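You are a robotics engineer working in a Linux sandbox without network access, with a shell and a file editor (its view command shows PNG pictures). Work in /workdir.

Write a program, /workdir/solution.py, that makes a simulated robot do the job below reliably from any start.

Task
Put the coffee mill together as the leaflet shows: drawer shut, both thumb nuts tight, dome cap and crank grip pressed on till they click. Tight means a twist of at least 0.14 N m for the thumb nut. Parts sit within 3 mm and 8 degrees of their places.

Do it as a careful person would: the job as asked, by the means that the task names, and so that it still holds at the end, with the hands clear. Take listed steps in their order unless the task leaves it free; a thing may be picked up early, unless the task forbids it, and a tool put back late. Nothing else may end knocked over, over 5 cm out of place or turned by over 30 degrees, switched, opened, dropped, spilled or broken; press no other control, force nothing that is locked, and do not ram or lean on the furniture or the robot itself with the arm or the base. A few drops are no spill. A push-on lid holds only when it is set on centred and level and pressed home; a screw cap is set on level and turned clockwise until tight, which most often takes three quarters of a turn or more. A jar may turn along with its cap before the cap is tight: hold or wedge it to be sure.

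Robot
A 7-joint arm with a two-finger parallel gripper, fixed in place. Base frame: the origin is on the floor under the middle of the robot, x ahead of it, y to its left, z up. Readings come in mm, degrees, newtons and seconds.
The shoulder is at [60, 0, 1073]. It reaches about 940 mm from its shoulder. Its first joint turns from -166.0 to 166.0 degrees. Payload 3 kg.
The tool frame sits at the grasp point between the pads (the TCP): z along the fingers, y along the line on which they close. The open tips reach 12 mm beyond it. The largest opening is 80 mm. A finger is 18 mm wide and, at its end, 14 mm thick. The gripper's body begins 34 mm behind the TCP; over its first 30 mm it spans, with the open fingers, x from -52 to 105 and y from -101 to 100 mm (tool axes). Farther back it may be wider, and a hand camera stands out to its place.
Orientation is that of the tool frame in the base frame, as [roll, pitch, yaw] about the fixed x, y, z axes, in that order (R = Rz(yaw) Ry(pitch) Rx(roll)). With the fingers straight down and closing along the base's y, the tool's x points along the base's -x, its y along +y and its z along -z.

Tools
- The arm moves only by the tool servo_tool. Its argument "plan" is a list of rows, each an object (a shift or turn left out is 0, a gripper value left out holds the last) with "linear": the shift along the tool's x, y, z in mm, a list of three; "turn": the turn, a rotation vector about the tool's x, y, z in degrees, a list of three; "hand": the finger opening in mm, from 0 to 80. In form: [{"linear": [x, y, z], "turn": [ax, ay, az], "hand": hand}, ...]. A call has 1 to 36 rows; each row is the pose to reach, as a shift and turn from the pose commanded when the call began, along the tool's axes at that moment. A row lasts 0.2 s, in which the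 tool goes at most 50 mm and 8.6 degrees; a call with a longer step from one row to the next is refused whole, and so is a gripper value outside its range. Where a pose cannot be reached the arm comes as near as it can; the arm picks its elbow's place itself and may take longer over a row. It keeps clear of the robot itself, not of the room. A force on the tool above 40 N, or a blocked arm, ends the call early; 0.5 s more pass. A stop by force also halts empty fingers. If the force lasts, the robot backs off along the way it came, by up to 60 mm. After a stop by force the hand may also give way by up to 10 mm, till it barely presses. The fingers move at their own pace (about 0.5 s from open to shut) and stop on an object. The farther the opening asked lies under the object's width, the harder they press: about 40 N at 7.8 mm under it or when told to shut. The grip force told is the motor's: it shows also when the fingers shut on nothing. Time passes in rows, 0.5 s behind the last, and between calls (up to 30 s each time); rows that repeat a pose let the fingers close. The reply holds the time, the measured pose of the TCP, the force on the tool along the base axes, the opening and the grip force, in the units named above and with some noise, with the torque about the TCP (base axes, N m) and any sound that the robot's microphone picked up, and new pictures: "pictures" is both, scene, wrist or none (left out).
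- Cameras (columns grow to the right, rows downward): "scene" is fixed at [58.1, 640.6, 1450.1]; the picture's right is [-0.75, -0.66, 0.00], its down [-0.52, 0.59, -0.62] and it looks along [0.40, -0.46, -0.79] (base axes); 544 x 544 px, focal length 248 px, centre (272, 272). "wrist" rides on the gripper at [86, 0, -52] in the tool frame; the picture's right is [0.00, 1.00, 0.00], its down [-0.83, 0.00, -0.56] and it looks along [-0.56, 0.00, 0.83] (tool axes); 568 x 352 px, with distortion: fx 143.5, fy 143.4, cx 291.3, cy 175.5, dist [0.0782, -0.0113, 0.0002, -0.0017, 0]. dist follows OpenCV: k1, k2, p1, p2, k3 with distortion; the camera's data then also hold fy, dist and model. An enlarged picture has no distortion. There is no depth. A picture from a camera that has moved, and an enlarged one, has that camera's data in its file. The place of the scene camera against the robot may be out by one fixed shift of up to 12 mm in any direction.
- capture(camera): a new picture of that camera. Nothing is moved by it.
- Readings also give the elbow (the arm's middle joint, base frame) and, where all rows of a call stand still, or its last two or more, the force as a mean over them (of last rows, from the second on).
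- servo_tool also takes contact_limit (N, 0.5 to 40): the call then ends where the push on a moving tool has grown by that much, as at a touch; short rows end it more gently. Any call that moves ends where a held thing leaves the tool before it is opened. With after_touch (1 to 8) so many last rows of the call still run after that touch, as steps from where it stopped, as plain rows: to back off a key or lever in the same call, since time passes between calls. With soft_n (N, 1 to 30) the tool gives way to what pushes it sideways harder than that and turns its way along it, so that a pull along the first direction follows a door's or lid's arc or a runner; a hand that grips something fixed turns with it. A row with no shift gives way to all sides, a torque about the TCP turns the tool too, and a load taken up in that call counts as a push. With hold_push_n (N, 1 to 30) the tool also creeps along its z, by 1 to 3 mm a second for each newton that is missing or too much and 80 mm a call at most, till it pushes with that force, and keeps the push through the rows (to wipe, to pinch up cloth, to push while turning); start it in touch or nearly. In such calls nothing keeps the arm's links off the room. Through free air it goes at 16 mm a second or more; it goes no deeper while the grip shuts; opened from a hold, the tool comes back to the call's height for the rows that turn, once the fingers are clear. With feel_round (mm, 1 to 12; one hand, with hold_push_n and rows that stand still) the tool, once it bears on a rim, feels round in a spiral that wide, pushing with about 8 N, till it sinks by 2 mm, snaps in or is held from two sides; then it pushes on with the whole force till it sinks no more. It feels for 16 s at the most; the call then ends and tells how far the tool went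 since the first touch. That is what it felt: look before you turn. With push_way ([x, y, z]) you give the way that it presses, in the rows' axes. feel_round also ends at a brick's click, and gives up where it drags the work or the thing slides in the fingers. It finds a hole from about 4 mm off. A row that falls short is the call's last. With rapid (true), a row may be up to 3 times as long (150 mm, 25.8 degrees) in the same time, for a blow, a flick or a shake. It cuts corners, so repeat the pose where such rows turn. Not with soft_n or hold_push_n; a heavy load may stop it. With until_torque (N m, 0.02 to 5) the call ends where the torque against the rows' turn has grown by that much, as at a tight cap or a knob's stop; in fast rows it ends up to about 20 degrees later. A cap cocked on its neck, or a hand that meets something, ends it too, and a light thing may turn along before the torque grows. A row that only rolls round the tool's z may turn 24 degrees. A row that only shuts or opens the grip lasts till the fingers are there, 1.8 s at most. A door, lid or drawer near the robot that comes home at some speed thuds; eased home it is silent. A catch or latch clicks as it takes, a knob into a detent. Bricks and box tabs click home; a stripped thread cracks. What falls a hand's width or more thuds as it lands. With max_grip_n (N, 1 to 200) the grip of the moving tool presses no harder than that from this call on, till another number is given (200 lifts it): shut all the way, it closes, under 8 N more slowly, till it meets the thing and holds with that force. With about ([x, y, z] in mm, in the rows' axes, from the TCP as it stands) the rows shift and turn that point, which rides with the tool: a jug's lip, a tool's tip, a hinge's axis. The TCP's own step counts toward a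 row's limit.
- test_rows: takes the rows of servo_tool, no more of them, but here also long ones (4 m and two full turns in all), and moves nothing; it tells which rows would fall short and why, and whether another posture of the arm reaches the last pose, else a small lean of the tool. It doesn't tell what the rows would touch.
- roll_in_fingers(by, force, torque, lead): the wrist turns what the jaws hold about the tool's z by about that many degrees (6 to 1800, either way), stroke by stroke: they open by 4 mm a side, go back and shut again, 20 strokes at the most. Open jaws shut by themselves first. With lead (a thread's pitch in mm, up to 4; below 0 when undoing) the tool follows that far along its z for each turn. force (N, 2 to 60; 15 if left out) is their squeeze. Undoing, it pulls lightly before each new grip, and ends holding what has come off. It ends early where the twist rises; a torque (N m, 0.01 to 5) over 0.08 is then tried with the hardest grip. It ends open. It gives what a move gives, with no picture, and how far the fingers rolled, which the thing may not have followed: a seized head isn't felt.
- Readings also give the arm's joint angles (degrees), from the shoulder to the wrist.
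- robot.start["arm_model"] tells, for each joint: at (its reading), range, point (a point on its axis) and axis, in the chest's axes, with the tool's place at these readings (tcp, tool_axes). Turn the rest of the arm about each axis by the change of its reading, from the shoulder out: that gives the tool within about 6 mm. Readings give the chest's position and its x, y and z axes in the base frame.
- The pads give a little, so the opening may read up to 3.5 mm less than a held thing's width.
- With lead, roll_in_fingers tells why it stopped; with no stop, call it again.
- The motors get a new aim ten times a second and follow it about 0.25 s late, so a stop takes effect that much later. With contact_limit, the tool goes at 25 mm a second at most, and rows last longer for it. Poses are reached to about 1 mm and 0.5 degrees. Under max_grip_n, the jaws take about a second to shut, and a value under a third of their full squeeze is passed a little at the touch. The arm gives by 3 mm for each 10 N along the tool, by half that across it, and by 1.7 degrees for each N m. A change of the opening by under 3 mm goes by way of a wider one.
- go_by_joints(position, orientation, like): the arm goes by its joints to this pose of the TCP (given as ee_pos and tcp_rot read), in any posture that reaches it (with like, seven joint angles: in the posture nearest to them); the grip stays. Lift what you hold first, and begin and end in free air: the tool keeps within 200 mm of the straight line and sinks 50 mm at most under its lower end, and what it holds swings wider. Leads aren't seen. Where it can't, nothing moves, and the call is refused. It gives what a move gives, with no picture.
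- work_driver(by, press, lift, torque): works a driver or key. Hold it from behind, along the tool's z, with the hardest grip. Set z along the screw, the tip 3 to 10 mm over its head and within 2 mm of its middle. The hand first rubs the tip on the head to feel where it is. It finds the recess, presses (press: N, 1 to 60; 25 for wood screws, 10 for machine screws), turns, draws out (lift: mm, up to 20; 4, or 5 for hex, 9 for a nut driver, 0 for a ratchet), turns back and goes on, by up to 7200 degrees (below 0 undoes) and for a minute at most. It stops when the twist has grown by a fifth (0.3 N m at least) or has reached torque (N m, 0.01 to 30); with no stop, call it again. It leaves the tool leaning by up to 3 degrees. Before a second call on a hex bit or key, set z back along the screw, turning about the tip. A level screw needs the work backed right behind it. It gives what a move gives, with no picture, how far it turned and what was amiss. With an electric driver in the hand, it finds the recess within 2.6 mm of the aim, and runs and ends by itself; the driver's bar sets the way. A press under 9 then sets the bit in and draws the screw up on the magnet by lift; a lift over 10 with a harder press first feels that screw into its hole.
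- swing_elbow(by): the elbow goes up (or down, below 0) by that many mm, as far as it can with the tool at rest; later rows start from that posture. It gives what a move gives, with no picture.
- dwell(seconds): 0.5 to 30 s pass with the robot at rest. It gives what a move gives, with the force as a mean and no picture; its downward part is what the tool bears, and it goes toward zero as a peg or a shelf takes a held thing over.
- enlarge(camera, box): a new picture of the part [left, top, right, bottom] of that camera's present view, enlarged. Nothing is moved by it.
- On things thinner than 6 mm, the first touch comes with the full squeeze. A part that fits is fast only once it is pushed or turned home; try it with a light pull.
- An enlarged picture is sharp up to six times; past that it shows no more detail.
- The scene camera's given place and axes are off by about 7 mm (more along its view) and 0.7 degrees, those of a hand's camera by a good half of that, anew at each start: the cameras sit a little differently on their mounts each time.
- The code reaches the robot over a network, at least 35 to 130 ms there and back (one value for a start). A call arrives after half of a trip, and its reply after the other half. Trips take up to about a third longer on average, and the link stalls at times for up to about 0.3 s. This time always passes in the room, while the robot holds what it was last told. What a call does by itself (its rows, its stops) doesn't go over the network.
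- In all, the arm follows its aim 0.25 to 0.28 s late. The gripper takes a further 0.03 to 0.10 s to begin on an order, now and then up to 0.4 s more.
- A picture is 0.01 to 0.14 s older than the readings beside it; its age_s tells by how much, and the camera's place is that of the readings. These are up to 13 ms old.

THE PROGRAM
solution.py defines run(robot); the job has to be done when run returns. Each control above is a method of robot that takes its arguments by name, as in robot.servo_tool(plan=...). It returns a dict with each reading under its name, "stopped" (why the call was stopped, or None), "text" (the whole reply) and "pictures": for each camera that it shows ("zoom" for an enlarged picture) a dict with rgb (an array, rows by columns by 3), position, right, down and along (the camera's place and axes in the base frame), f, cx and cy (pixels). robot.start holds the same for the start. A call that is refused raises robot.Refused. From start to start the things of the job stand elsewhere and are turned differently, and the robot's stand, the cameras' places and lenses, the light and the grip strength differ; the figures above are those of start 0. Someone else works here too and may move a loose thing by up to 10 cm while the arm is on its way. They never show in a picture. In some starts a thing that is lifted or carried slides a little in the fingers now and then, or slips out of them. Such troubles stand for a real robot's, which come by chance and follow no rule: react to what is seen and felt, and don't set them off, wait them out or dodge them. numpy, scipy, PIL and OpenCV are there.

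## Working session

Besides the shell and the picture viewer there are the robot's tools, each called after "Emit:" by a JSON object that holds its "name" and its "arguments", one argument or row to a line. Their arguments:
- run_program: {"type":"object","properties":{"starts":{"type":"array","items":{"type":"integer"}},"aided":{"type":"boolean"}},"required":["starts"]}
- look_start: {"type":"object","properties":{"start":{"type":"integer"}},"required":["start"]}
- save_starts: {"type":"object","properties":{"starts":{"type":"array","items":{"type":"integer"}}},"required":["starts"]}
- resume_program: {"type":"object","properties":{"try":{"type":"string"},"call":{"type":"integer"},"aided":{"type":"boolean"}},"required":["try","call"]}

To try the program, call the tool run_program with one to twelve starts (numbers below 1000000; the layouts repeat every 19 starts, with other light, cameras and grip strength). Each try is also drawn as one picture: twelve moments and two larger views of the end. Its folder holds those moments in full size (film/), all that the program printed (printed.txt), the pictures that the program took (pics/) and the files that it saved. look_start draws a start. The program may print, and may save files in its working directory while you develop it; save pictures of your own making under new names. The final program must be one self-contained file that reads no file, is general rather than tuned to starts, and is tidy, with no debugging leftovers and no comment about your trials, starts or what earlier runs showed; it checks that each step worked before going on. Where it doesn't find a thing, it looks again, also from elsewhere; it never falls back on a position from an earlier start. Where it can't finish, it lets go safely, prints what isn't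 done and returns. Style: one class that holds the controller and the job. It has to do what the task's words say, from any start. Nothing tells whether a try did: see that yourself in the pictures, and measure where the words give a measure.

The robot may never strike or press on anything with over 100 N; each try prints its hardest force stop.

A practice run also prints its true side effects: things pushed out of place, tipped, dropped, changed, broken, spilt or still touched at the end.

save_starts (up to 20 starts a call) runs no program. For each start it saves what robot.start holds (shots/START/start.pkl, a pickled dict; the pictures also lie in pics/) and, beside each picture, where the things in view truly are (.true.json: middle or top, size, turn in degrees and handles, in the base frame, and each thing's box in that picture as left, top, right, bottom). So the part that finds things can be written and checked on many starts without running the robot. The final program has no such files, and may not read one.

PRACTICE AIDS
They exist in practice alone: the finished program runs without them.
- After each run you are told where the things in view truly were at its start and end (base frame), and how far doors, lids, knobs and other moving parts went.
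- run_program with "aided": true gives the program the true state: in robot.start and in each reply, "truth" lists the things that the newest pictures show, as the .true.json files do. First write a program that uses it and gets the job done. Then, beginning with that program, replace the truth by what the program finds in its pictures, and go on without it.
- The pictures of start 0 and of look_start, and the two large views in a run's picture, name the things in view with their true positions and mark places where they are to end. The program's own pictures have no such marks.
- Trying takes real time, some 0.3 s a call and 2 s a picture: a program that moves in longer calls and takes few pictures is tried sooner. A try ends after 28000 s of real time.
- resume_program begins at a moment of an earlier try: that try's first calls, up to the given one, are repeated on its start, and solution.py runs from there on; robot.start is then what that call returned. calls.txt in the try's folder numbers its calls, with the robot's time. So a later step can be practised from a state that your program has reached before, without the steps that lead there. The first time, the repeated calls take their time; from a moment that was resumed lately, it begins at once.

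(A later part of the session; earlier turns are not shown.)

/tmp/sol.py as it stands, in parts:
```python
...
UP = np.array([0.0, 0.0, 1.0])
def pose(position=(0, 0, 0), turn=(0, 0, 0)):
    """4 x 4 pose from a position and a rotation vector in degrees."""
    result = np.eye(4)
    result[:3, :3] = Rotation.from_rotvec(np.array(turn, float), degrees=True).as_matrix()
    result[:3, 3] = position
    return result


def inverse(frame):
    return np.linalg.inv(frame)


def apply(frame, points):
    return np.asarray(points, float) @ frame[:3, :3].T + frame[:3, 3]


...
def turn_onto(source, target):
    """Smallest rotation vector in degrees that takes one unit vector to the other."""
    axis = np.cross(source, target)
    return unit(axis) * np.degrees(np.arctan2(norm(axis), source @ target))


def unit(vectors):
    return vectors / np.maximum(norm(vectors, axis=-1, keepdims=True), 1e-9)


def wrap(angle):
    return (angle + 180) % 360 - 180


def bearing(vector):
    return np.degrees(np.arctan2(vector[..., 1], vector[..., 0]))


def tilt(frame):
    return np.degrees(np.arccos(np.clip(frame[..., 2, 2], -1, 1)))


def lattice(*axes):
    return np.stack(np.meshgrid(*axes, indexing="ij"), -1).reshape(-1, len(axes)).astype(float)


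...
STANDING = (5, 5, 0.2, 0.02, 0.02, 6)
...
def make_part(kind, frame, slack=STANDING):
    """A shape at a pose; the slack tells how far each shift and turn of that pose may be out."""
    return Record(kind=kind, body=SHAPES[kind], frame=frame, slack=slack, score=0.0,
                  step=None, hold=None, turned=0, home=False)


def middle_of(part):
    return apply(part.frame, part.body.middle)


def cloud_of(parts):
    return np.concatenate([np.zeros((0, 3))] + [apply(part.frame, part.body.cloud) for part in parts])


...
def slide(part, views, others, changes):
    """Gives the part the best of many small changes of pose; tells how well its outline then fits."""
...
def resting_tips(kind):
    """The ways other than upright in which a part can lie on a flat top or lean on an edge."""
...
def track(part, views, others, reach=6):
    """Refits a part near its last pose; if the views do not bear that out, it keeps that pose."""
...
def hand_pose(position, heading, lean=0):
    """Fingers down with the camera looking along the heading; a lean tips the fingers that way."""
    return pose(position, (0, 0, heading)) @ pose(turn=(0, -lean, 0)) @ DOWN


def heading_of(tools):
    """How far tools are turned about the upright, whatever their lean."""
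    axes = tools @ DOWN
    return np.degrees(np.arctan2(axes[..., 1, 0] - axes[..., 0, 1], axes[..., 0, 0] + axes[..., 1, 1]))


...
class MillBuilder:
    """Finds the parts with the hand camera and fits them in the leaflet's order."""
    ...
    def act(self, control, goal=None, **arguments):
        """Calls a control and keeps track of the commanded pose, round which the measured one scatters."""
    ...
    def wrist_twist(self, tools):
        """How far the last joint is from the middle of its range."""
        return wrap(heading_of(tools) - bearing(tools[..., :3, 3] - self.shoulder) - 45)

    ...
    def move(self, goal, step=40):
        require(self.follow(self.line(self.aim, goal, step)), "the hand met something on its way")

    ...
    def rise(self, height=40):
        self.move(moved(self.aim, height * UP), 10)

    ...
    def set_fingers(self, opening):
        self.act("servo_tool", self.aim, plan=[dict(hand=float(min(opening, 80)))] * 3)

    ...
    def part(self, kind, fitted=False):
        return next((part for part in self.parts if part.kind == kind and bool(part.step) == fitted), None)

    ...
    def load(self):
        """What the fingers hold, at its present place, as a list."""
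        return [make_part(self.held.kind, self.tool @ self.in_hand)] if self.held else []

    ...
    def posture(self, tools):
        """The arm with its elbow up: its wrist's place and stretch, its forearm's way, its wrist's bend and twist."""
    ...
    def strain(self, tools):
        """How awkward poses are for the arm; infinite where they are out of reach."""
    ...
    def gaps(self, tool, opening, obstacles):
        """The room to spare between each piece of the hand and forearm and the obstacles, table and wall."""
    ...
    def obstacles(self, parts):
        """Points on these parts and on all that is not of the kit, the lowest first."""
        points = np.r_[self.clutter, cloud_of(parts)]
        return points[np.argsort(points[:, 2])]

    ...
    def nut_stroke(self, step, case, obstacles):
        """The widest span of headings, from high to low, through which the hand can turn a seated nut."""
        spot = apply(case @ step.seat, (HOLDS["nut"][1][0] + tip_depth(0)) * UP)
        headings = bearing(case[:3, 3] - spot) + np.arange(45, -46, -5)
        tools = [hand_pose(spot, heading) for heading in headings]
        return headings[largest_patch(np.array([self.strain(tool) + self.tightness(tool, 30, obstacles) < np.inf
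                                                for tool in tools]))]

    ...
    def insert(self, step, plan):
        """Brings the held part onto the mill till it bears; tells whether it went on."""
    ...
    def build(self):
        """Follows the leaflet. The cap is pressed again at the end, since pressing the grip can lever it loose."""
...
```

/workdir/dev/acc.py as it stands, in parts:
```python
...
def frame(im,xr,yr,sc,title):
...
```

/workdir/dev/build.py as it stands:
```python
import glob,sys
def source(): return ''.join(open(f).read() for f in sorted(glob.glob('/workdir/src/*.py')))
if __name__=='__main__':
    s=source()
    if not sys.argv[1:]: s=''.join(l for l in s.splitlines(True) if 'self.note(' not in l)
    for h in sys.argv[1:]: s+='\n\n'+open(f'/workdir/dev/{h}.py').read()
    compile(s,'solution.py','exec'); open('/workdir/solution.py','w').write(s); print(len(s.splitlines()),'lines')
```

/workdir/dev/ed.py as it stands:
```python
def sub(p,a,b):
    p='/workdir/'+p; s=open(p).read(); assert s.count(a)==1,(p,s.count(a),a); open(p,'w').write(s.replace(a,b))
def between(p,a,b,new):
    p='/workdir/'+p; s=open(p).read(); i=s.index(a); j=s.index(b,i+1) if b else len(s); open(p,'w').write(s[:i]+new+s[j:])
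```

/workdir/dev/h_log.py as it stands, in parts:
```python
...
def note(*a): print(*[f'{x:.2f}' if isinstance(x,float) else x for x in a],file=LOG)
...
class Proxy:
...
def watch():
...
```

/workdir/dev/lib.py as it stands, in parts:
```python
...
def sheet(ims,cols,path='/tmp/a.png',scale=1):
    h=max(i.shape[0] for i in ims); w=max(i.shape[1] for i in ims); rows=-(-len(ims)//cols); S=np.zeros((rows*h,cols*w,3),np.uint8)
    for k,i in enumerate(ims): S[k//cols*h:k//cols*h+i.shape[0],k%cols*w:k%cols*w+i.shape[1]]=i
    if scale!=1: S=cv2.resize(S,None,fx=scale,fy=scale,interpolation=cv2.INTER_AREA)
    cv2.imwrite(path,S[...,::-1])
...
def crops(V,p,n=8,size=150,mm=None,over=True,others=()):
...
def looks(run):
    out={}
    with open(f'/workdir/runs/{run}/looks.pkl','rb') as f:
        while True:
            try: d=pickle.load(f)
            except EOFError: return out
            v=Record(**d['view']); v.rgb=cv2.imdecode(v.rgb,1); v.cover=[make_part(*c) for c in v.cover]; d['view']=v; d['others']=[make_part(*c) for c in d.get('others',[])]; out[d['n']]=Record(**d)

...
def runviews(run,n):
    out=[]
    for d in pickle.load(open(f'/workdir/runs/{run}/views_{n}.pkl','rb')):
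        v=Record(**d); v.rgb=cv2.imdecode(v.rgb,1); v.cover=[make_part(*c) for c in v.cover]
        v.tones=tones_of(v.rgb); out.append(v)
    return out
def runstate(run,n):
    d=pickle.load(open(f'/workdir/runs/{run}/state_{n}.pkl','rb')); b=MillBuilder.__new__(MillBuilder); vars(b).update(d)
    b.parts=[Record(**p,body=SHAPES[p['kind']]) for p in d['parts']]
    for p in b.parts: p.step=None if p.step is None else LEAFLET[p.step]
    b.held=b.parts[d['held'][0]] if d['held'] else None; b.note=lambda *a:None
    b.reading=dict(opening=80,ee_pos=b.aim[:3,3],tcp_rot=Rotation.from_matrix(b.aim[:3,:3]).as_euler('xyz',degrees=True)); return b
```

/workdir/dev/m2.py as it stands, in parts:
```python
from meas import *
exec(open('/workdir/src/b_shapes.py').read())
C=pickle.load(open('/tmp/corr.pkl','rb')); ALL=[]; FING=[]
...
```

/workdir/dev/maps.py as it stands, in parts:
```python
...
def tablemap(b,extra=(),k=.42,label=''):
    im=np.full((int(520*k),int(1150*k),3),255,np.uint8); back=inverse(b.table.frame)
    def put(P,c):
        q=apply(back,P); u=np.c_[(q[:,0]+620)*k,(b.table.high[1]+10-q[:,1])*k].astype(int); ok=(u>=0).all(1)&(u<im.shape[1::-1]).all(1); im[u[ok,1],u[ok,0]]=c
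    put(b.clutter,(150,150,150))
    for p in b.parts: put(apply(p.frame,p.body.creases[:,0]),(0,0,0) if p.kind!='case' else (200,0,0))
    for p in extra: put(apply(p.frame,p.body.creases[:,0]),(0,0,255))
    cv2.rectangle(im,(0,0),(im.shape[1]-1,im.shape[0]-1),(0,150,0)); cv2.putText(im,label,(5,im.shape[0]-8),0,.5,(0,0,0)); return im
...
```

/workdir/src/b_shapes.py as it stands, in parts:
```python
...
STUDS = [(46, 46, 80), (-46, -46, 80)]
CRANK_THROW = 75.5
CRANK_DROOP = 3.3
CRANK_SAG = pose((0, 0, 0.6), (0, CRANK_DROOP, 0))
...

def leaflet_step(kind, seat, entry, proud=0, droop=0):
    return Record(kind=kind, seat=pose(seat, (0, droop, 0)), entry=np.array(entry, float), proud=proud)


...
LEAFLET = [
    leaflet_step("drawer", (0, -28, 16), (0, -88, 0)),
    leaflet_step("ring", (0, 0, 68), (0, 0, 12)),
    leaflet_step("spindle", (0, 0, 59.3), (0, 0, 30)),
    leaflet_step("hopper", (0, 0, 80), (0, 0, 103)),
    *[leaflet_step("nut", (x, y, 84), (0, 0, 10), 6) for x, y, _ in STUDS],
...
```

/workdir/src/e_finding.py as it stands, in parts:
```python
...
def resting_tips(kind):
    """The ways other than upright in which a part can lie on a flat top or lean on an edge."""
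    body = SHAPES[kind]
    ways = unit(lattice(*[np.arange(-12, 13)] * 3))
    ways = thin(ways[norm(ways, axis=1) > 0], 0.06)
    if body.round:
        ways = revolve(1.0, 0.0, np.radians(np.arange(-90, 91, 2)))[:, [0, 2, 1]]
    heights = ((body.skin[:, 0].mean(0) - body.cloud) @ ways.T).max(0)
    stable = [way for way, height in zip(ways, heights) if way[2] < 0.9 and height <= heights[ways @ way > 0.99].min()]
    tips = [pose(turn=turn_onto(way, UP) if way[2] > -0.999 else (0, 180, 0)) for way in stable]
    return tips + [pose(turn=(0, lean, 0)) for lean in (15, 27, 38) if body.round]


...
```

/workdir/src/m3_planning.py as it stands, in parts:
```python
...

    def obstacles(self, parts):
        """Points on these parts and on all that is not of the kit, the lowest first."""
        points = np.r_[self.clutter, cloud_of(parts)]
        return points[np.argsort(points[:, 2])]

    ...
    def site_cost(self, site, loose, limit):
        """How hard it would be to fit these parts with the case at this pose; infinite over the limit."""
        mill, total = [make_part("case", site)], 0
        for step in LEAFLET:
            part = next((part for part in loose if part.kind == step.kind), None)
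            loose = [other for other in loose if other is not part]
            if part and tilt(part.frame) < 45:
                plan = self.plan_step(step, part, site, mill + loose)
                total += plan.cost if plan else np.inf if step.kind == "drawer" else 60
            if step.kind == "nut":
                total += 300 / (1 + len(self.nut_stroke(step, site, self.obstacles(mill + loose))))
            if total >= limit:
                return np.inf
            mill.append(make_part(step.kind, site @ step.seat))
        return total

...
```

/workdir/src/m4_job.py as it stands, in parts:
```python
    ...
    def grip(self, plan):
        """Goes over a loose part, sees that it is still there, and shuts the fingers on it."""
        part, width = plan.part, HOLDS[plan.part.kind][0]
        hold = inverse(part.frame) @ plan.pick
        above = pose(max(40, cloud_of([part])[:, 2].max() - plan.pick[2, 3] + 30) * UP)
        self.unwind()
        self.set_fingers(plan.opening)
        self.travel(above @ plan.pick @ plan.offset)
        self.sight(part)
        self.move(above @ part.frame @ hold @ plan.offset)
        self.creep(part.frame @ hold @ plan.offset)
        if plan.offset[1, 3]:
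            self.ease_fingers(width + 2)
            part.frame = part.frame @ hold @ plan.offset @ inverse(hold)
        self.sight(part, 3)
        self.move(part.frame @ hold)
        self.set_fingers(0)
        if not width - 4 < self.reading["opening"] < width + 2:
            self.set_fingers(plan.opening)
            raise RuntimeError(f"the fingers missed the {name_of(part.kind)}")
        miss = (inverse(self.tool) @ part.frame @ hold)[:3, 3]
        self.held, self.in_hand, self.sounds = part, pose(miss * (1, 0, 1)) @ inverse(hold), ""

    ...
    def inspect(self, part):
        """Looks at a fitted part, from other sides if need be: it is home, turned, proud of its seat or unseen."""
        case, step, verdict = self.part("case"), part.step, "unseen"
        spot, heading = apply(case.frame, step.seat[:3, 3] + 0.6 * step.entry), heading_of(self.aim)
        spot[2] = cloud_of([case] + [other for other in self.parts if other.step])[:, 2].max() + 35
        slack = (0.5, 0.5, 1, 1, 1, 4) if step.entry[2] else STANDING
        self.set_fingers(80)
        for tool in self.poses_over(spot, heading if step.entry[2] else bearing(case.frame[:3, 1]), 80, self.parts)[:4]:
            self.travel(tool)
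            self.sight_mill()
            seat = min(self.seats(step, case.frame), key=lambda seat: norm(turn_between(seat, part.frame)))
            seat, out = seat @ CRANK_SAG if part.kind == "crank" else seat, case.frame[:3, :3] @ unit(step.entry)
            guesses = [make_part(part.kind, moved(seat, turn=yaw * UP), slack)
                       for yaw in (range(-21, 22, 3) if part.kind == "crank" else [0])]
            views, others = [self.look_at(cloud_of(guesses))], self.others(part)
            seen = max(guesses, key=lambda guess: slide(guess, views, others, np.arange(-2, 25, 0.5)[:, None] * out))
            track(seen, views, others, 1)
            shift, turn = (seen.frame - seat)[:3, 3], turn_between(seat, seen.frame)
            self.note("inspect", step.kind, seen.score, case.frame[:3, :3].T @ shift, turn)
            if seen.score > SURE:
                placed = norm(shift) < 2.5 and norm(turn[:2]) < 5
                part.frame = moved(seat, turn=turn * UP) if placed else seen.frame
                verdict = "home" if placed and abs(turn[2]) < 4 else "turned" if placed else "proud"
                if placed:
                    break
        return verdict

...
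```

```bash
cd /workdir && export OMP_NUM_THREADS=1 OPENBLAS_NUM_THREADS=1 && cat > dev/nuts.py <<'E'
import sys,re; sys.path.insert(0,'/workdir/dev')
import glob,pickle,numpy as np
def L(run):
    with open(run+'/looks.pkl','rb') as f:
        while True:
            try: yield pickle.load(f)
            except EOFError: return
for d in sorted(glob.glob(f'/workdir/runs/{sys.argv[1]}*')):
    Y={}
    for l in L(d):
        if l['kind']=='nut' and l['tag']=='track' and l['after'][2,3]>800:
            t=[x for x in l['truth'] if x['name']=='thumb nut' and np.linalg.norm(x['centre'][:2]-l['after'][:2,3])<6]
            if t: Y[l['n']]=t[0]
    n=0; S=[]; 
    for line in open(d+'/log.txt'):
        m=re.match(r'  (\d+) ',line)
        if m: n=int(m[1])
        if line.startswith('stroke'):
            w=line.split()
            if w[1]=='6.00': S.append([])
            a=[k for k in Y if k<n]; b=[k for k in Y if k>n]
            if a and b: S[-1].append((float(w[2]),int(w[3]),(Y[a[-1]]['yaw']-Y[b[0]]['yaw']+180)%360-180,float(w[5])))
    for s in S:
        if s: print(d[14:],'grip',s[-1][3],'n',len(s),'true total',sum(x[2] for x in s),'|',*[f'{x[0]:.0f}/{x[1]}>{x[2]:.0f}' for i,x in enumerate(s) if sum(y[2] for y in s[:i+1])>2140][:9])
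print(Y[max(Y)])
E
python3 dev/nuts.py '02[79]'
```

```text
027_start10 grip 38.9 n 26 true total 2186.0 | 90/0>89 22/1>21 1/2>1
027_start10 grip 39.2 n 26 true total 2185.0 | 90/0>90 24/1>21 1/2>2
027_start13 grip 26.9 n 30 true total 2191.0 | 90/0>90 12/1>9 90/0>6 16/1>0 90/0>3 22/1>0 20/2>0
027_start13 grip 26.0 n 26 true total 2186.0 | 90/0>90 36/1>33 7/2>2
027_start14 grip 42.6 n 26 true total 2188.0 | 90/0>90 16/1>16 10/2>2
027_start14 grip 43.1 n 26 true total 2211.0 | 90/0>90 43/1>43 1/2>1
027_start15 grip 44.5 n 26 true total 2185.0 | 90/0>89 26/1>26 0/2>1
027_start15 grip 44.0 n 26 true total 2233.0 | 90/0>90 58/1>57 1/2>2
027_start4 grip 31.0 n 41 true total 2185.0 | 55/0>55 54/1>39 1/2>2
027_start4 grip 31.0 n 26 true total 2182.0 | 90/0>90 39/1>17 9/2>0
027_start5 grip 44.5 n 26 true total 2189.0 | 90/0>90 23/1>23 3/2>5
027_start5 grip 44.1 n 38 true total 2181.0 | 60/0>60 18/1>17 1/2>2
027_start9 grip 40.2 n 26 true total 2184.0 | 90/0>90 28/1>27 1/2>2
027_start9 grip 39.9 n 35 true total 2180.0 | 63/1>64 4/2>6
029_start16 grip 36.8 n 26 true total 2182.0 | 90/0>92 9/1>10 7/2>2
029_start16 grip 36.9 n 26 true total 2181.0 | 90/0>91 8/1>8 4/2>2
029_start17 grip 44.1 n 98 true total 2182.0 | 25/0>25 25/0>17 3/1>3 6/2>1
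029_start17 grip 44.1 n 26 true total 2183.0 | 90/0>90 14/1>14 8/2>2
029_start18 grip 28.0 n 78 true total 2182.0 | 25/0>25 25/0>27 25/0>7 3/1>3 3/2>1
029_start18 grip 28.0 n 26 true total 2185.0 | 90/0>90 27/1>25 2/2>5
029_start19 grip 26.4 n 26 true total 2183.0 | 90/0>90 22/1>21 23/2>1
029_start19 grip 26.2 n 26 true total 2180.0 | 90/0>90 19/1>16 17/2>0
029_start21 grip 25.3 n 26 true total 2183.0 | 90/0>90 13/1>11 12/2>1
029_start21 grip 26.2 n 36 true total 2182.0 | 65/0>62 23/1>8 27/2>3
029_start22 grip 39.7 n 29 true total 2188.0 | 80/0>80 26/1>26 24/2>6
029_start22 grip 39.8 n 26 true total 2185.0 | 90/0>89 26/1>26 1/2>3
029_start25 grip 22.9 n 26 true total 2184.0 | 90/0>90 21/1>19 21/2>1
029_start25 grip 22.3 n 42 true total 2196.0 | 90/0>90 58/1>25 31/1>3 90/0>2 90/0>1 5/1>1 90/0>1 90/0>1 90/0>1
029_start27 grip 23.2 n 26 true total 2189.0 | 90/0>90 29/1>27 2/2>2
029_start27 grip 23.1 n 26 true total 2183.0 | 90/0>90 66/1>32 6/2>0
029_start30 grip 19.8 n 26 true total 2184.0 | 90/0>89 27/1>26 28/2>1
029_start30 grip 19.8 n 38 true total 2182.0 | 60/0>58 1/1>2 4/2>3
{'name': 'thumb nut', 'centre': [384.0, 378.0, 833.0], 'size': [21.0, 21.0, 18.0], 'yaw': -9.0, 'tilt': 0, 'foot_top_z': [824.0, 842.0]}
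```

```bash
cd /workdir && for s in 16 17; do grep -E "^inspect (grip|crank|cap)|^short grip|TROUBLE.*grip|HEARD" runs/029_start$s/log.txt | sed -E 's/servo_tool.*HEARD/HEARD/' | cut -c1-120; echo; done; grep -h -E "^inspect grip" runs/02[79]*/log.txt | awk '{printf "%s; ", $0}' | sed 's/inspect grip //g' | cut -c1-1500
```

```text
inspect crank 0.61 [ 0.62  0.31 -1.17] [-0.1  -0.22  0.64]
  795 HEARD snap
inspect cap 0.76 [-0.06  0.47  0.05] [-0.05 -0.15 -0.  ]
  822 HEARD snap
short grip 0.90 [2.93 1.44 0.  ]
inspect grip 0.65 [-0.33  1.44  2.67] [ 0.5   0.07 -0.35]
inspect grip 0.68 [-0.22  2.33  1.68] [-0.1  -0.16 -0.21]
inspect grip 0.58 [0.45 0.42 3.23] [ 0.63  0.11 -0.26]
inspect grip 0.67 [1.84 1.43 2.58] [-0.16  0.74  0.65]
TROUBLE 846 grip RuntimeError('the crank grip does not sit as it should') require
inspect grip 0.67 [0.48 0.62 1.93] [ 0.78  0.27 -0.04]
inspect crank 0.58 [ 0.58 -0.24  1.03] [0.18 0.18 1.05]
inspect cap 0.72 [1.26 0.44 0.22] [0.16 0.   0.02]

inspect crank 0.53 [ 0.78  1.3  -0.99] [-0.33  0.03  0.87]
  1536 HEARD snap
inspect cap 0.73 [-0.18  0.17 -0.54] [-0.03  0.15 -0.  ]
short grip 9.95 [3.42 1.92 0.  ]
short grip 7.16 [4.69 2.68 0.  ]
short grip 8.79 [ 4.79  1.42 -0.05]
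short grip 10.02 [4.87 2.8  0.  ]
short grip 1.43 [4.28 2.1  0.  ]
  1637 HEARD snap
inspect grip 0.10 [ 0.08 -0.    1.5 ] [0. 0. 0.]
inspect grip 0.22 [ 0.64  0.   11.98] [0. 0. 0.]
inspect grip 0.54 [-0.12  2.29 -2.22] [ 0.53 -0.37 -0.66]
inspect grip 0.41 [2.32 0.24 6.15] [ 0.57  0.17 -0.16]
TROUBLE 1653 grip RuntimeError('the crank grip does not sit as it should') require
inspect grip 0.54 [0.19 0.81 3.07] [0.51 0.43 0.  ]
inspect grip 0.39 [2.38 0.57 5.51] [ 0.43 -0.2  -0.43]
inspect grip 0.45 [-1.49  0.62  4.04] [ 0.14 -0.1   0.02]
inspect grip 0.08 [0.32 0.   5.99] [0. 0. 0.]
TROUBLE 1769 grip RuntimeError('the crank grip does not sit as it should') require
inspect grip 0.54 [0.21 0.93 3.06] [ 0.62  0.35 -0.2 ]
inspect grip 0.38 [2.37 0.53 5.63] [ 0.34 -0.43 -0.18]
inspect grip 0.48 [-1.21  0.94  3.5 ] [ 0.05 -0.02 -0.02]
inspect grip 0.09 [0.32 0.   5.99] [0. 0. 0.]
TROUBLE 1885 grip RuntimeError('the crank grip does not sit as it should') require
inspect grip 0.65 [0.23 0.17 1.47] [0.3  1.05 0.52]
inspect crank 0.57 [ 0.5  -0.1   0.92] [ 0.51 -0.03  1.12]
inspect cap 0.69 [1.31 0.03 2.07] [ 0.26 -0.04  0.04]

0.75 [-0.08  0.15  0.48] [ 0.4   0.09 -0.09]; 0.64 [-0.02 -0.23 -0.14] [-0.67 -0.69 -0.06]; 0.61 [-0.27  0.12 -0.93] [-0.43 -0.79  0.37]; 0.52 [ 0.94 -0.56 -1.89] [0.67 0.19 0.15]; 0.69 [-0.29 -0.34 -0.04] [ 0.34  0.67 -0.04]; 0.62 [0.3  0.3  1.68] [0.33 0.15 0.2 ]; 0.67 [ 0.24 -0.32 -0.64] [ 0.64  0.01 -0.14]; 0.65 [-0.33  1.44  2.67] [ 0.5   0.07 -0.35]; 0.68 [-0.22  2.33  1.68] [-0.1  -0.16 -0.21]; 0.58 [0.45 0.42 3.23] [ 0.63  0.11 -0.26]; 0.67 [1.84 1.43 2.58] [-0.16  0.74  0.65]; 0.67 [0.48 0.62 1.93] [ 0.78  0.27 -0.04]; 0.10 [ 0.08 -0.    1.5 ] [0. 0. 0.]; 0.22 [ 0.64  0.   11.98] [0. 0. 0.]; 0.54 [-0.12  2.29 -2.22] [ 0.53 -0.37 -0.66]; 0.41 [2.32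 0.24 6.15] [ 0.57  0.17 -0.16]; 0.54 [0.19 0.81 3.07] [0.51 0.43 0.  ]; 0.39 [2.38 0.57 5.51] [ 0.43 -0.2  -0.43]; 0.45 [-1.49  0.62  4.04] [ 0.14 -0.1   0.02]; 0.08 [0.32 0.   5.99] [0. 0. 0.]; 0.54 [0.21 0.93 3.06] [ 0.62  0.35 -0.2 ]; 0.38 [2.37 0.53 5.63] [ 0.34 -0.43 -0.18]; 0.48 [-1.21  0.94  3.5 ] [ 0.05 -0.02 -0.02]; 0.09 [0.32 0.   5.99] [0. 0. 0.]; 0.65 [0.23 0.17 1.47] [0.3  1.05 0.52]; 0.77 [-0.08 -0.27  0.03] [-0.29  0.39  0.  ]; 0.76 [-0.53  0.15  0.99] [0.57 0.47 0.03]; 0.74 [0.88 0.08 1.57] [0.5  0.69 0.63]; 0.75 [-0.28 -0.74  0.45] [ 0.34  0.4  -0.04]; 0.67 [ 0.36 -1.19 -0.56] [ 0.35 -0.14 -0.32]; 0.67 [0.82 0.12 0.98] [0.98 0.73 0.62]; 
```

```bash
cd /workdir && export OMP_NUM_THREADS=1 OPENBLAS_NUM_THREADS=1 && tail -n +70 dev/lib.py; cat dev/lk.py; python3 dev/lk.py 3 0.7 029_start26:252,324,401; python3 - <<'E'
import sys; sys.path.insert(0,'/workdir/dev')
from lib import *
L=looks('029_start26')
for n in (252,324,401):
    l=L[n]; print(n,[t for t in l.truth if 'spindle' in t['name'] and 'sleeve' not in t['name']],middle_of(make_part('spindle',l.before)),l.before[:3,2],l.score)
E
```

```text
    out=[]
    for d in pickle.load(open(f'/workdir/runs/{run}/views_{n}.pkl','rb')):
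        v=Record(**d); v.rgb=cv2.imdecode(v.rgb,1); v.cover=[make_part(*c) for c in v.cover]
        v.tones=tones_of(v.rgb); out.append(v)
    return out
def runstate(run,n):
    d=pickle.load(open(f'/workdir/runs/{run}/state_{n}.pkl','rb')); b=MillBuilder.__new__(MillBuilder); vars(b).update(d)
    b.parts=[Record(**p,body=SHAPES[p['kind']]) for p in d['parts']]
    for p in b.parts: p.step=None if p.step is None else LEAFLET[p.step]
    b.held=b.parts[d['held'][0]] if d['held'] else None; b.note=lambda *a:None
    b.reading=dict(opening=80,ee_pos=b.aim[:3,3],tcp_rot=Rotation.from_matrix(b.aim[:3,:3]).as_euler('xyz',degrees=True)); return b
import sys; sys.path.insert(0,'/workdir/dev')
from lib import *
# usage: lk.py cols scale RUN:n,n,.. ...
ims=[]
for a in sys.argv[3:]:
  r,ns=a.split(':'); L=looks(r)
  for n in map(int,ns.split(',')):
    n=max(k for k in L if k<=n); d=L[n]; im=draw(d.view,[make_part(d.kind,d.after)],1,d.others)[::-1,::-1].copy(); cv2.putText(im,f'{r[9:]}:{n}',(4,18),0,.6,(255,0,0),2); ims.append(im)
sheet(ims,int(sys.argv[1]),scale=float(sys.argv[2]))
252 [{'name': 'mill spindle', 'centre': [63.0, 700.0, 797.0], 'size': [24.0, 24.0, 124.0], 'yaw': 6.0, 'tilt': 48, 'foot_top_z': [744.0, 850.0]}] [-366.45  725.47  797.06] [ 0.41 -0.05  0.91] 0.25763886204642844
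324 [{'name': 'mill spindle', 'centre': [63.0, 700.0, 797.0], 'size': [24.0, 24.0, 124.0], 'yaw': 6.0, 'tilt': 48, 'foot_top_z': [744.0, 850.0]}] [-360.68  725.83  794.43] [ 0.65 -0.04  0.76] 0.03642110208063531
401 [{'name': 'mill spindle', 'centre': [63.0, 700.0, 797.0], 'size': [24.0, 24.0, 124.0], 'yaw': 6.0, 'tilt': 48, 'foot_top_z': [744.0, 850.0]}] [-374.01  730.85  799.54] [ 0.34 -0.06  0.94] 0.19714133277350307
```

View /tmp/a.png

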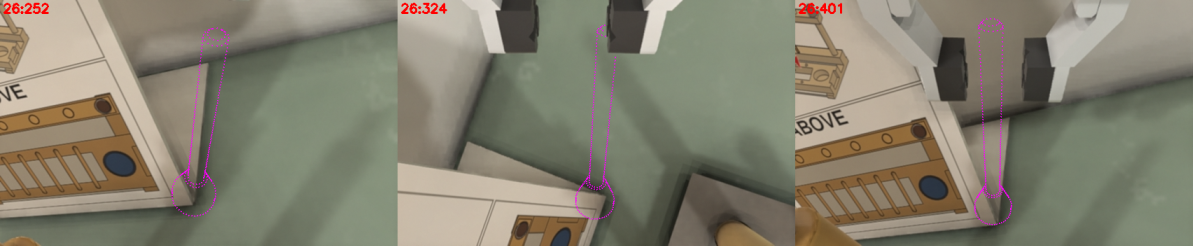

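```bash
cd /workdir && export OMP_NUM_THREADS=1 OPENBLAS_NUM_THREADS=1 && python3 - <<'E'
import sys; sys.path.insert(0,'/workdir/dev')
from lib import *
V=runviews('029_start26',469); p=make_part('spindle',pose((63,700,797-62)))
sheet(crops(V,p,8,290,over=False),4)
print([ (tilt(t).round()) for t in resting_tips('spindle')])
for k in ('nut','cap','grip','ring','wheel','sleeve','crank','hopper','drawer'): print(k,[int(tilt(t)) for t in resting_tips(k)])
E
```

```text
[np.float64(94.0), np.float64(15.0), np.float64(27.0), np.float64(38.0)]
nut [180, 89, 65, 15, 27, 37]
cap [180, 170, 110, 89, 15, 27, 37]
grip [170, 80, 15, 27, 37]
ring [180, 89, 15, 27, 37]
wheel [180, 86, 15, 27, 37]
sleeve [180, 89, 15, 27, 37]
crank [112, 89, 153, 149, 89, 175]
hopper [120, 126, 134, 134, 161, 161, 161, 120, 180, 161, 120, 162, 160, 120]
drawer [89, 89, 180, 89]
```

View /tmp/a.png

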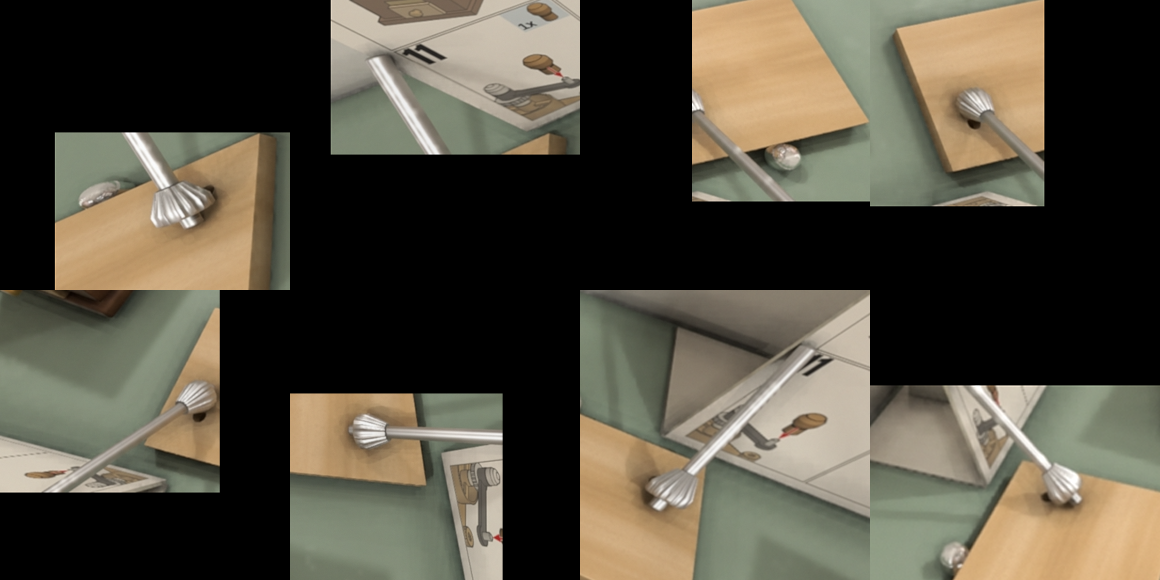

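```bash
cd /workdir && export OMP_NUM_THREADS=1 OPENBLAS_NUM_THREADS=1 && grep -E "track (16[45]|175|176)" runs/029_start17/log.txt | cut -c1-100 | head -8; N=$(grep -B1 "^inspect grip" runs/029_start17/log.txt | grep track | awk '{print $2}' | head -6 | paste -sd,); M=$(grep -B1 "^inspect grip" runs/029_start16/log.txt | grep track | awk '{print $2}' | head -3 | paste -sd,); python3 dev/lk.py 3 0.7 029_start17:$N 029_start16:$M
```

```text
   track 1643 hopper 1 True 0.78 [ 0.25 -0.34  0.02] [ 0.   -0.    0.01]
   track 1644 grip 1 False 0.10 [0. 0. 0.] [0. 0. 0.]
   track 1646 hopper 1 True 0.79 [0.13 0.16 0.02] [ 0.    0.   -0.03]
   track 1647 grip 1 False 0.22 [0. 0. 0.] [0. 0. 0.]
   track 1649 hopper 1 True 0.67 [0.09 0.08 0.05] [ 0.   -0.    0.03]
   track 1650 grip 1 True 0.54 [ 1.69  1.54 -0.23] [ 0.53 -0.37 -0.66]
   track 1652 hopper 1 True 0.69 [-0.09 -0.09  0.03] [-0.  0. -0.]
   track 1653 grip 1 True 0.41 [ 1.48 -1.29 -0.84] [ 0.57  0.17 -0.16]
```

View /tmp/a.png

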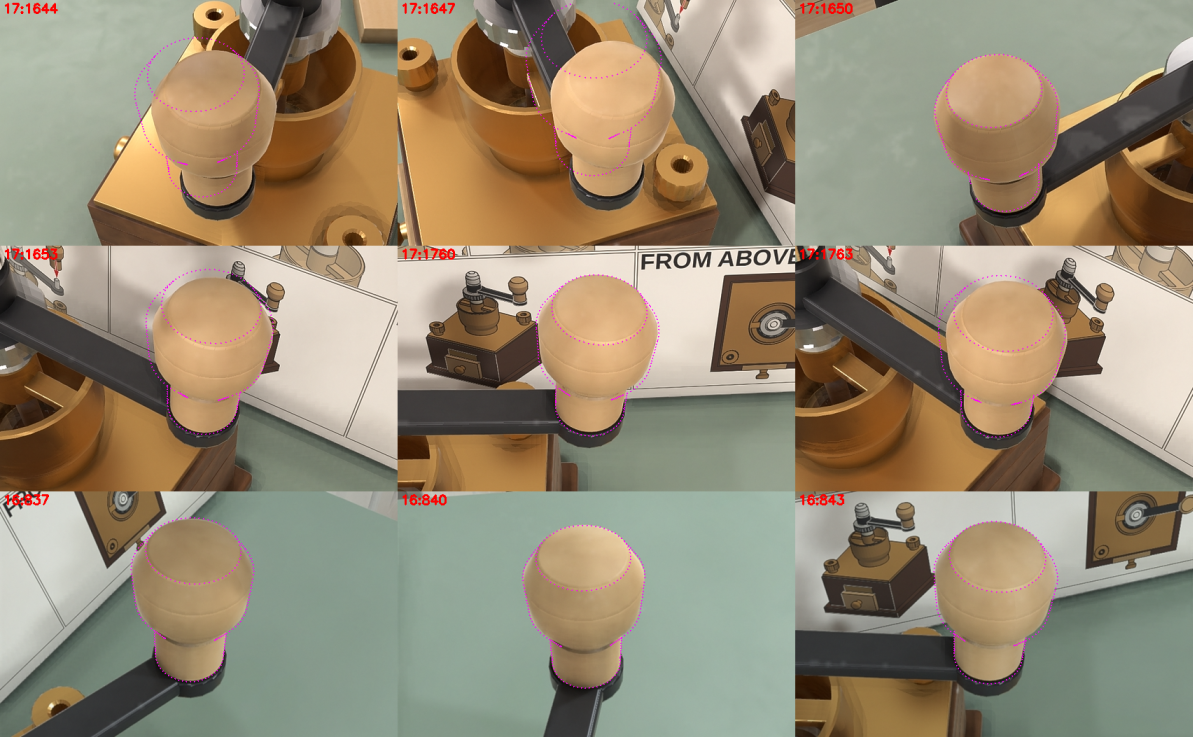

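```bash
cd /workdir && export OMP_NUM_THREADS=1 OPENBLAS_NUM_THREADS=1 && cat > /tmp/i.py <<'E'
import sys,re,collections; sys.path.insert(0,'/workdir/dev')
from lib import *
R=collections.defaultdict(list)
for d in sorted(glob.glob('/workdir/runs/029_*')):
    L=looks(d[14:]); lines=open(d+'/log.txt').read().splitlines(); states=sorted(int(re.findall(r'state_(\d+)',f)[0]) for f in glob.glob(d+'/state_*'))
    for a,b in zip(lines,lines[1:]):
        if b.startswith('inspect') and 'drawer' not in b:
            l=L[int(a.split()[1])]; sh=np.array(re.findall(r'\[(.*?)\]',b)[0].split(),float)
            B=runstate(d[14:],([s for s in states if s>=l.n]+states[-1:])[0]); C=B.part('case').frame
            seat=l.before.copy(); seat[:3,3]=l.after[:3,3]-C[:3,:3]@sh
            p=make_part(l.kind,seat,(2,2,2,1,1,4)); span=np.arange(-7,8) if l.kind=='grip' else np.arange(-2,3)
            slide(p,[l.view],l.others,lattice(span,span,np.arange(-2,25,.7))); track(p,[l.view],l.others,1)
            s=(p.frame-seat)[:3,3]; R[l.kind].append((l.score,norm(sh[:2]),sh[2],p.score,norm(s[:2]),s[2]))
for k,v in R.items():
    v=np.array(v); print(k,len(v),'old score',v[:,0].min().round(2),'xy',v[:,1].max().round(1),'z',np.quantile(v[:,2],(0,.5,1)),'| new',v[:,3].min().round(2),'xy',np.quantile(v[:,4],(.5,1)),'z',np.quantile(v[:,5],(0,.5,1)))
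E
python3 /tmp/i.py
```

```text
ring 10 old score 0.85 xy 0.6 z [-0.04  0.34  0.68] | new 0.85 xy [0.39 0.81] z [0.11 0.32 0.47]
spindle 9 old score 0.5 xy 1.2 z [-0.72 -0.42  0.89] | new 0.48 xy [1.28 2.08] z [-1.75 -0.9  -0.13]
hopper 9 old score 0.7 xy 1.3 z [-0.4   0.03  0.58] | new 0.7 xy [0.63 1.33] z [-0.47  0.05  0.52]
nut 17 old score 0.71 xy 1.1 z [-1.77 -0.24  1.3 ] | new 0.7 xy [0.91 1.73] z [-1.    0.69  3.17]
sleeve 8 old score 0.85 xy 0.4 z [-0.33  0.14  0.57] | new 0.85 xy [0.5  0.85] z [-0.4  -0.19  0.37]
wheel 8 old score 0.69 xy 0.6 z [-0.48 -0.16  0.59] | new 0.72 xy [0.56 1.48] z [-0.2   0.21  0.89]
crank 18 old score 0.44 xy 1.6 z [-2.16 -0.14  2.83] | new 0.52 xy [0.65 2.89] z [-2.94 -0.89  1.61]
cap 16 old score 0.67 xy 1.5 z [-2.02 -0.02  2.07] | new 0.66 xy [1.02 2.26] z [-2.05 -0.69  0.96]
grip 24 old score 0.08 xy 2.4 z [-2.22  2.62 11.98] | new 0.67 xy [3.12 4.35] z [-0.41  0.27  1.47]
```

```bash
cd /workdir && export OMP_NUM_THREADS=1 OPENBLAS_NUM_THREADS=1 && grep STATE runs/029_start17/log.txt runs/029_start18/log.txt | grep nut; cat dev/maps.py; cat > /tmp/n.py <<'E'
import sys,re; sys.path.insert(0,'/workdir/dev')
from lib import *
for r in ('029_start17','029_start18'):
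  n=int([l for l in open(f'/workdir/runs/{r}/log.txt') if l.startswith('STATE') and 'nut' in l][0].split()[1]); b=runstate(r,n); case=b.part('case').frame
  step=LEAFLET[4]; ob=b.obstacles(b.parts); spot=apply(case@step.seat,19.5*UP); print(r,spot,apply(inverse(b.table.frame),spot),b.table.high)
  for h in bearing(case[:3,3]-spot)+np.arange(45,-46,-15):
    t=hand_pose(spot,h); g=b.gaps(t,30,ob); print(round(h),b.wrist_twist(t).round(),b.posture(t).stretch.round(),b.strain(t).round(1),g.argmin(),g.min().round(1))
E
python3 /tmp/n.py
```

```text
runs/029_start17/log.txt:STATE 372 nut
runs/029_start17/log.txt:STATE 855 nut
runs/029_start17/log.txt:STATE 1200 nut
runs/029_start18/log.txt:STATE 194 nut
runs/029_start18/log.txt:STATE 812 nut
import sys; sys.path.insert(0,'/workdir/dev')
from off import *
def tablemap(b,extra=(),k=.42,label=''):
    im=np.full((int(520*k),int(1150*k),3),255,np.uint8); back=inverse(b.table.frame)
    def put(P,c):
        q=apply(back,P); u=np.c_[(q[:,0]+620)*k,(b.table.high[1]+10-q[:,1])*k].astype(int); ok=(u>=0).all(1)&(u<im.shape[1::-1]).all(1); im[u[ok,1],u[ok,0]]=c
    put(b.clutter,(150,150,150))
    for p in b.parts: put(apply(p.frame,p.body.creases[:,0]),(0,0,0) if p.kind!='case' else (200,0,0))
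    for p in extra: put(apply(p.frame,p.body.creases[:,0]),(0,0,255))
    cv2.rectangle(im,(0,0),(im.shape[1]-1,im.shape[0]-1),(0,150,0)); cv2.putText(im,label,(5,im.shape[0]-8),0,.5,(0,0,0)); return im
if __name__=='__main__': sheet([tablemap(stored(s),label=str(s)) for s in range(19)],3)
029_start17 [699.67 371.14 843.38] [232.31 757.18 103.46] [509.12 946.11]
221 146.0 652.0 1.5 9 -0.3
206 131.0 652.0 0.8 9 0.9
191 116.0 652.0 0.0 8 2.9
176 101.0 652.0 0.0 11 -3.9
161 86.0 652.0 0.0 11 -6.0
146 71.0 652.0 0.0 11 -6.0
131 56.0 652.0 0.0 11 -6.0
029_start18 [511.63 472.2  844.31] [ 27.88 695.68 103.54] [458.21 899.44]
-58 -149.0 566.0 1.7 6 2.5
-73 -164.0 566.0 inf 6 5.8
-88 -179.0 566.0 inf 8 3.1
-103 166.0 566.0 inf 8 5.1
-118 151.0 566.0 1.8 8 2.9
-133 136.0 566.0 1.1 6 5.8
-148 121.0 566.0 0.3 6 2.5
```

```bash
cd /workdir && export OMP_NUM_THREADS=1 OPENBLAS_NUM_THREADS=1 && python3 - <<'E'
import sys; sys.path.insert(0,'/workdir/dev')
from maps import *
sheet([tablemap(runstate('029_start17',n),k=.55,label=str(n)) for n in (64,163,372,855)],2)
E
```

```text
(no output)
```

View /tmp/a.png

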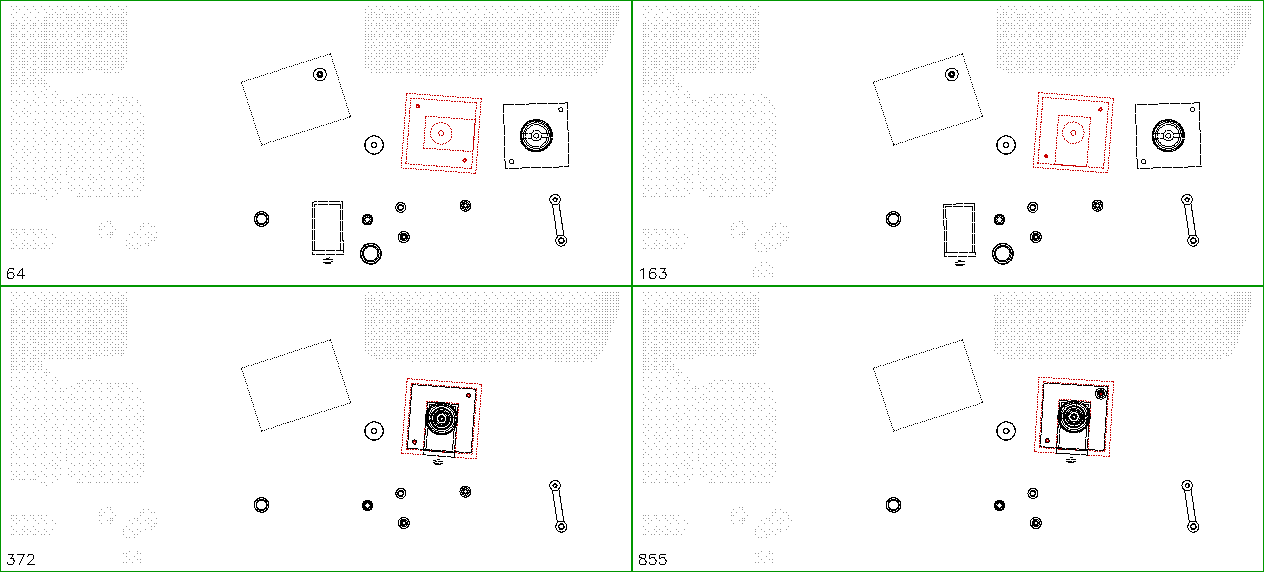

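```bash
cd /workdir && export OMP_NUM_THREADS=1 OPENBLAS_NUM_THREADS=1 && cat > /tmp/e2.py <<'E'
import sys; sys.path.insert(0,'/workdir/dev')
from ed import *
m1,m2,m3,m4=[f'src/{n}.py' for n in ('m1_motion','m2_seeing','m3_planning','m4_job')]
between('src/b_shapes.py','def leaflet_step',None,'''def leaflet_step(kind, seat, entry, proud=0, sway=1, droop=0):
    """In the case's frame: where a part sits, and how far from there it first meets the mill.

    Till it is fastened it stands proud of that seat, and the play in the parts under it lets it sway sideways."""
    return Record(kind=kind, seat=pose(seat, (0, droop, 0)), entry=np.array(entry, float), proud=proud, sway=sway)


LEAFLET = [
    leaflet_step("drawer", (0, -28, 16), (0, -88, 0)),
    leaflet_step("ring", (0, 0, 68), (0, 0, 12)),
    leaflet_step("spindle", (0, 0, 59.3), (0, 0, 30), sway=2),
    leaflet_step("hopper", (0, 0, 80), (0, 0, 103)),
    *[leaflet_step("nut", (x, y, 84), (0, 0, 10), proud=6) for x, y, _ in STUDS],
    leaflet_step("sleeve", (0, 0, 138), (0, 0, 45), sway=2),
    leaflet_step("wheel", (0, 0, 150.3), (0, 0, 33), sway=2),
    leaflet_step("crank", (0, 0, 159), (0, 0, 24), sway=3),
    leaflet_step("cap", (0, 0, 176), (0, 0, 7), proud=1.7, sway=3),
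    leaflet_step("grip", (CRANK_THROW + 0.3, 0, 159.8), (0.8, 0, 15), sway=8, droop=CRANK_DROOP),
]


''')
sub(m4,'''        slack = (0.5, 0.5, 1, 1, 1, 4) if step.entry[2] else STANDING
''','''        slack = (step.sway / 2, step.sway / 2, 1.5, 1, 1, 4) if step.entry[2] else STANDING
        out, span = case.frame[:3, :3] @ unit(step.entry), range(1 - step.sway, step.sway)
        shifts = apply(pose(turn=turn_onto(UP, out)), lattice(span, span, np.arange(-2, 25, 0.6)))
''')
sub(m4,'''            seat, out = seat @ CRANK_SAG if part.kind == "crank" else seat, case.frame[:3, :3] @ unit(step.entry)
''','''            seat = seat @ CRANK_SAG if part.kind == "crank" else seat
''')
sub(m4,'slide(guess, views, others, np.arange(-2, 25, 0.5)[:, None] * out))','slide(guess, views, others, shifts))')
sub(m4,'placed = norm(shift) < 2.5 and norm(turn[:2]) < 5','placed = shift @ out < 2.5 and norm(np.cross(shift, out)) < step.sway + 1.5 and norm(turn[:2]) < 5')
sub(m4,'''        self.move(part.frame @ hold)
        self.set_fingers(0)
''','''        self.move(part.frame @ hold)
        if (part.frame @ hold - self.tool)[2, 3] > 0.5:
            self.rise(1)
        self.set_fingers(0)
''')
sub(m3,'''    def obstacles(self, parts):
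        """Points on these parts and on all that is not of the kit, the lowest first."""
        points = np.r_[self.clutter, cloud_of(parts)]
''','''    def obstacles(self, parts, margin=0):
        """Points on these parts and on all else, which the margin takes to be farther off the wall; lowest first."""
        points = np.r_[self.clutter - margin * self.table.frame[:3, 1], cloud_of(parts)]
''')
sub(m3,'total += 300 / (1 + len(self.nut_stroke(step, site, self.obstacles(mill + loose))))','total += 300 / (1 + len(self.nut_stroke(step, site, self.obstacles(mill + loose, 15))))')
sub('src/e_finding.py','for lean in (15, 27, 38) if body.round]','for lean in range(15, 80 if kind == "spindle" else 40, 12) if body.round]')
E
python3 /tmp/e2.py && cat > dev/h_nut.py <<'E'
class Done(BaseException): pass
_twist=MillBuilder.twist
def stroke(b,step,th,span=88):
    h=heading_of(b.tool); _twist(b,-span,step,until_torque=th); t=wrap(h-heading_of(b.tool)); st='torque' in str(b.reading['stopped']); M=b.reading['moment'][2]
    b.set_fingers(30); _twist(b,t,23); b.set_fingers(0); return f'{th}:{t:.0f}{"*" if st else ""}({M:.2f})'
def twist(b,angle,step,**o):
    if not o: return _twist(b,angle,step)
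    if not hasattr(b,'x'):
        b.x=1; note('EXP free',*[stroke(b,2.7,th,25) for th in (.03,.05,.07,.1)]); note('EXP free fast',*[stroke(b,12,th,24) for th in (.04,.08)])
        note('EXP run in',*[stroke(b,2.7,th) for th in (.12,.14)])
        for step in (2.7,6,12,23):
            note('EXP',step,*[stroke(b,step,th) for th in (.14,.17,.2,.23,.26,.3)],b.sounds)
        M=[]
        for k in range(30): b.act('servo_tool',plan=[dict(turn=[0,0,2.5])]); M.append(b.reading['moment'][2])
        note('EXP static',np.array(M)); b.set_fingers(30); _twist(b,45,23)
        for tq in (.15,.2,.3):
            r=b.act('roll_in_fingers',by=30,force=60,torque=tq); note('EXP roll',tq,r['text'][:420].replace('\n',' | '))
        b.rise(60); raise Done
MillBuilder.twist=twist
def run(robot):
    watch(); b=MillBuilder(Proxy(robot))
    try: b.build()
    except Done: pass
E
python3 dev/build.py h_log h_nut
```

```text
1862 lines
```

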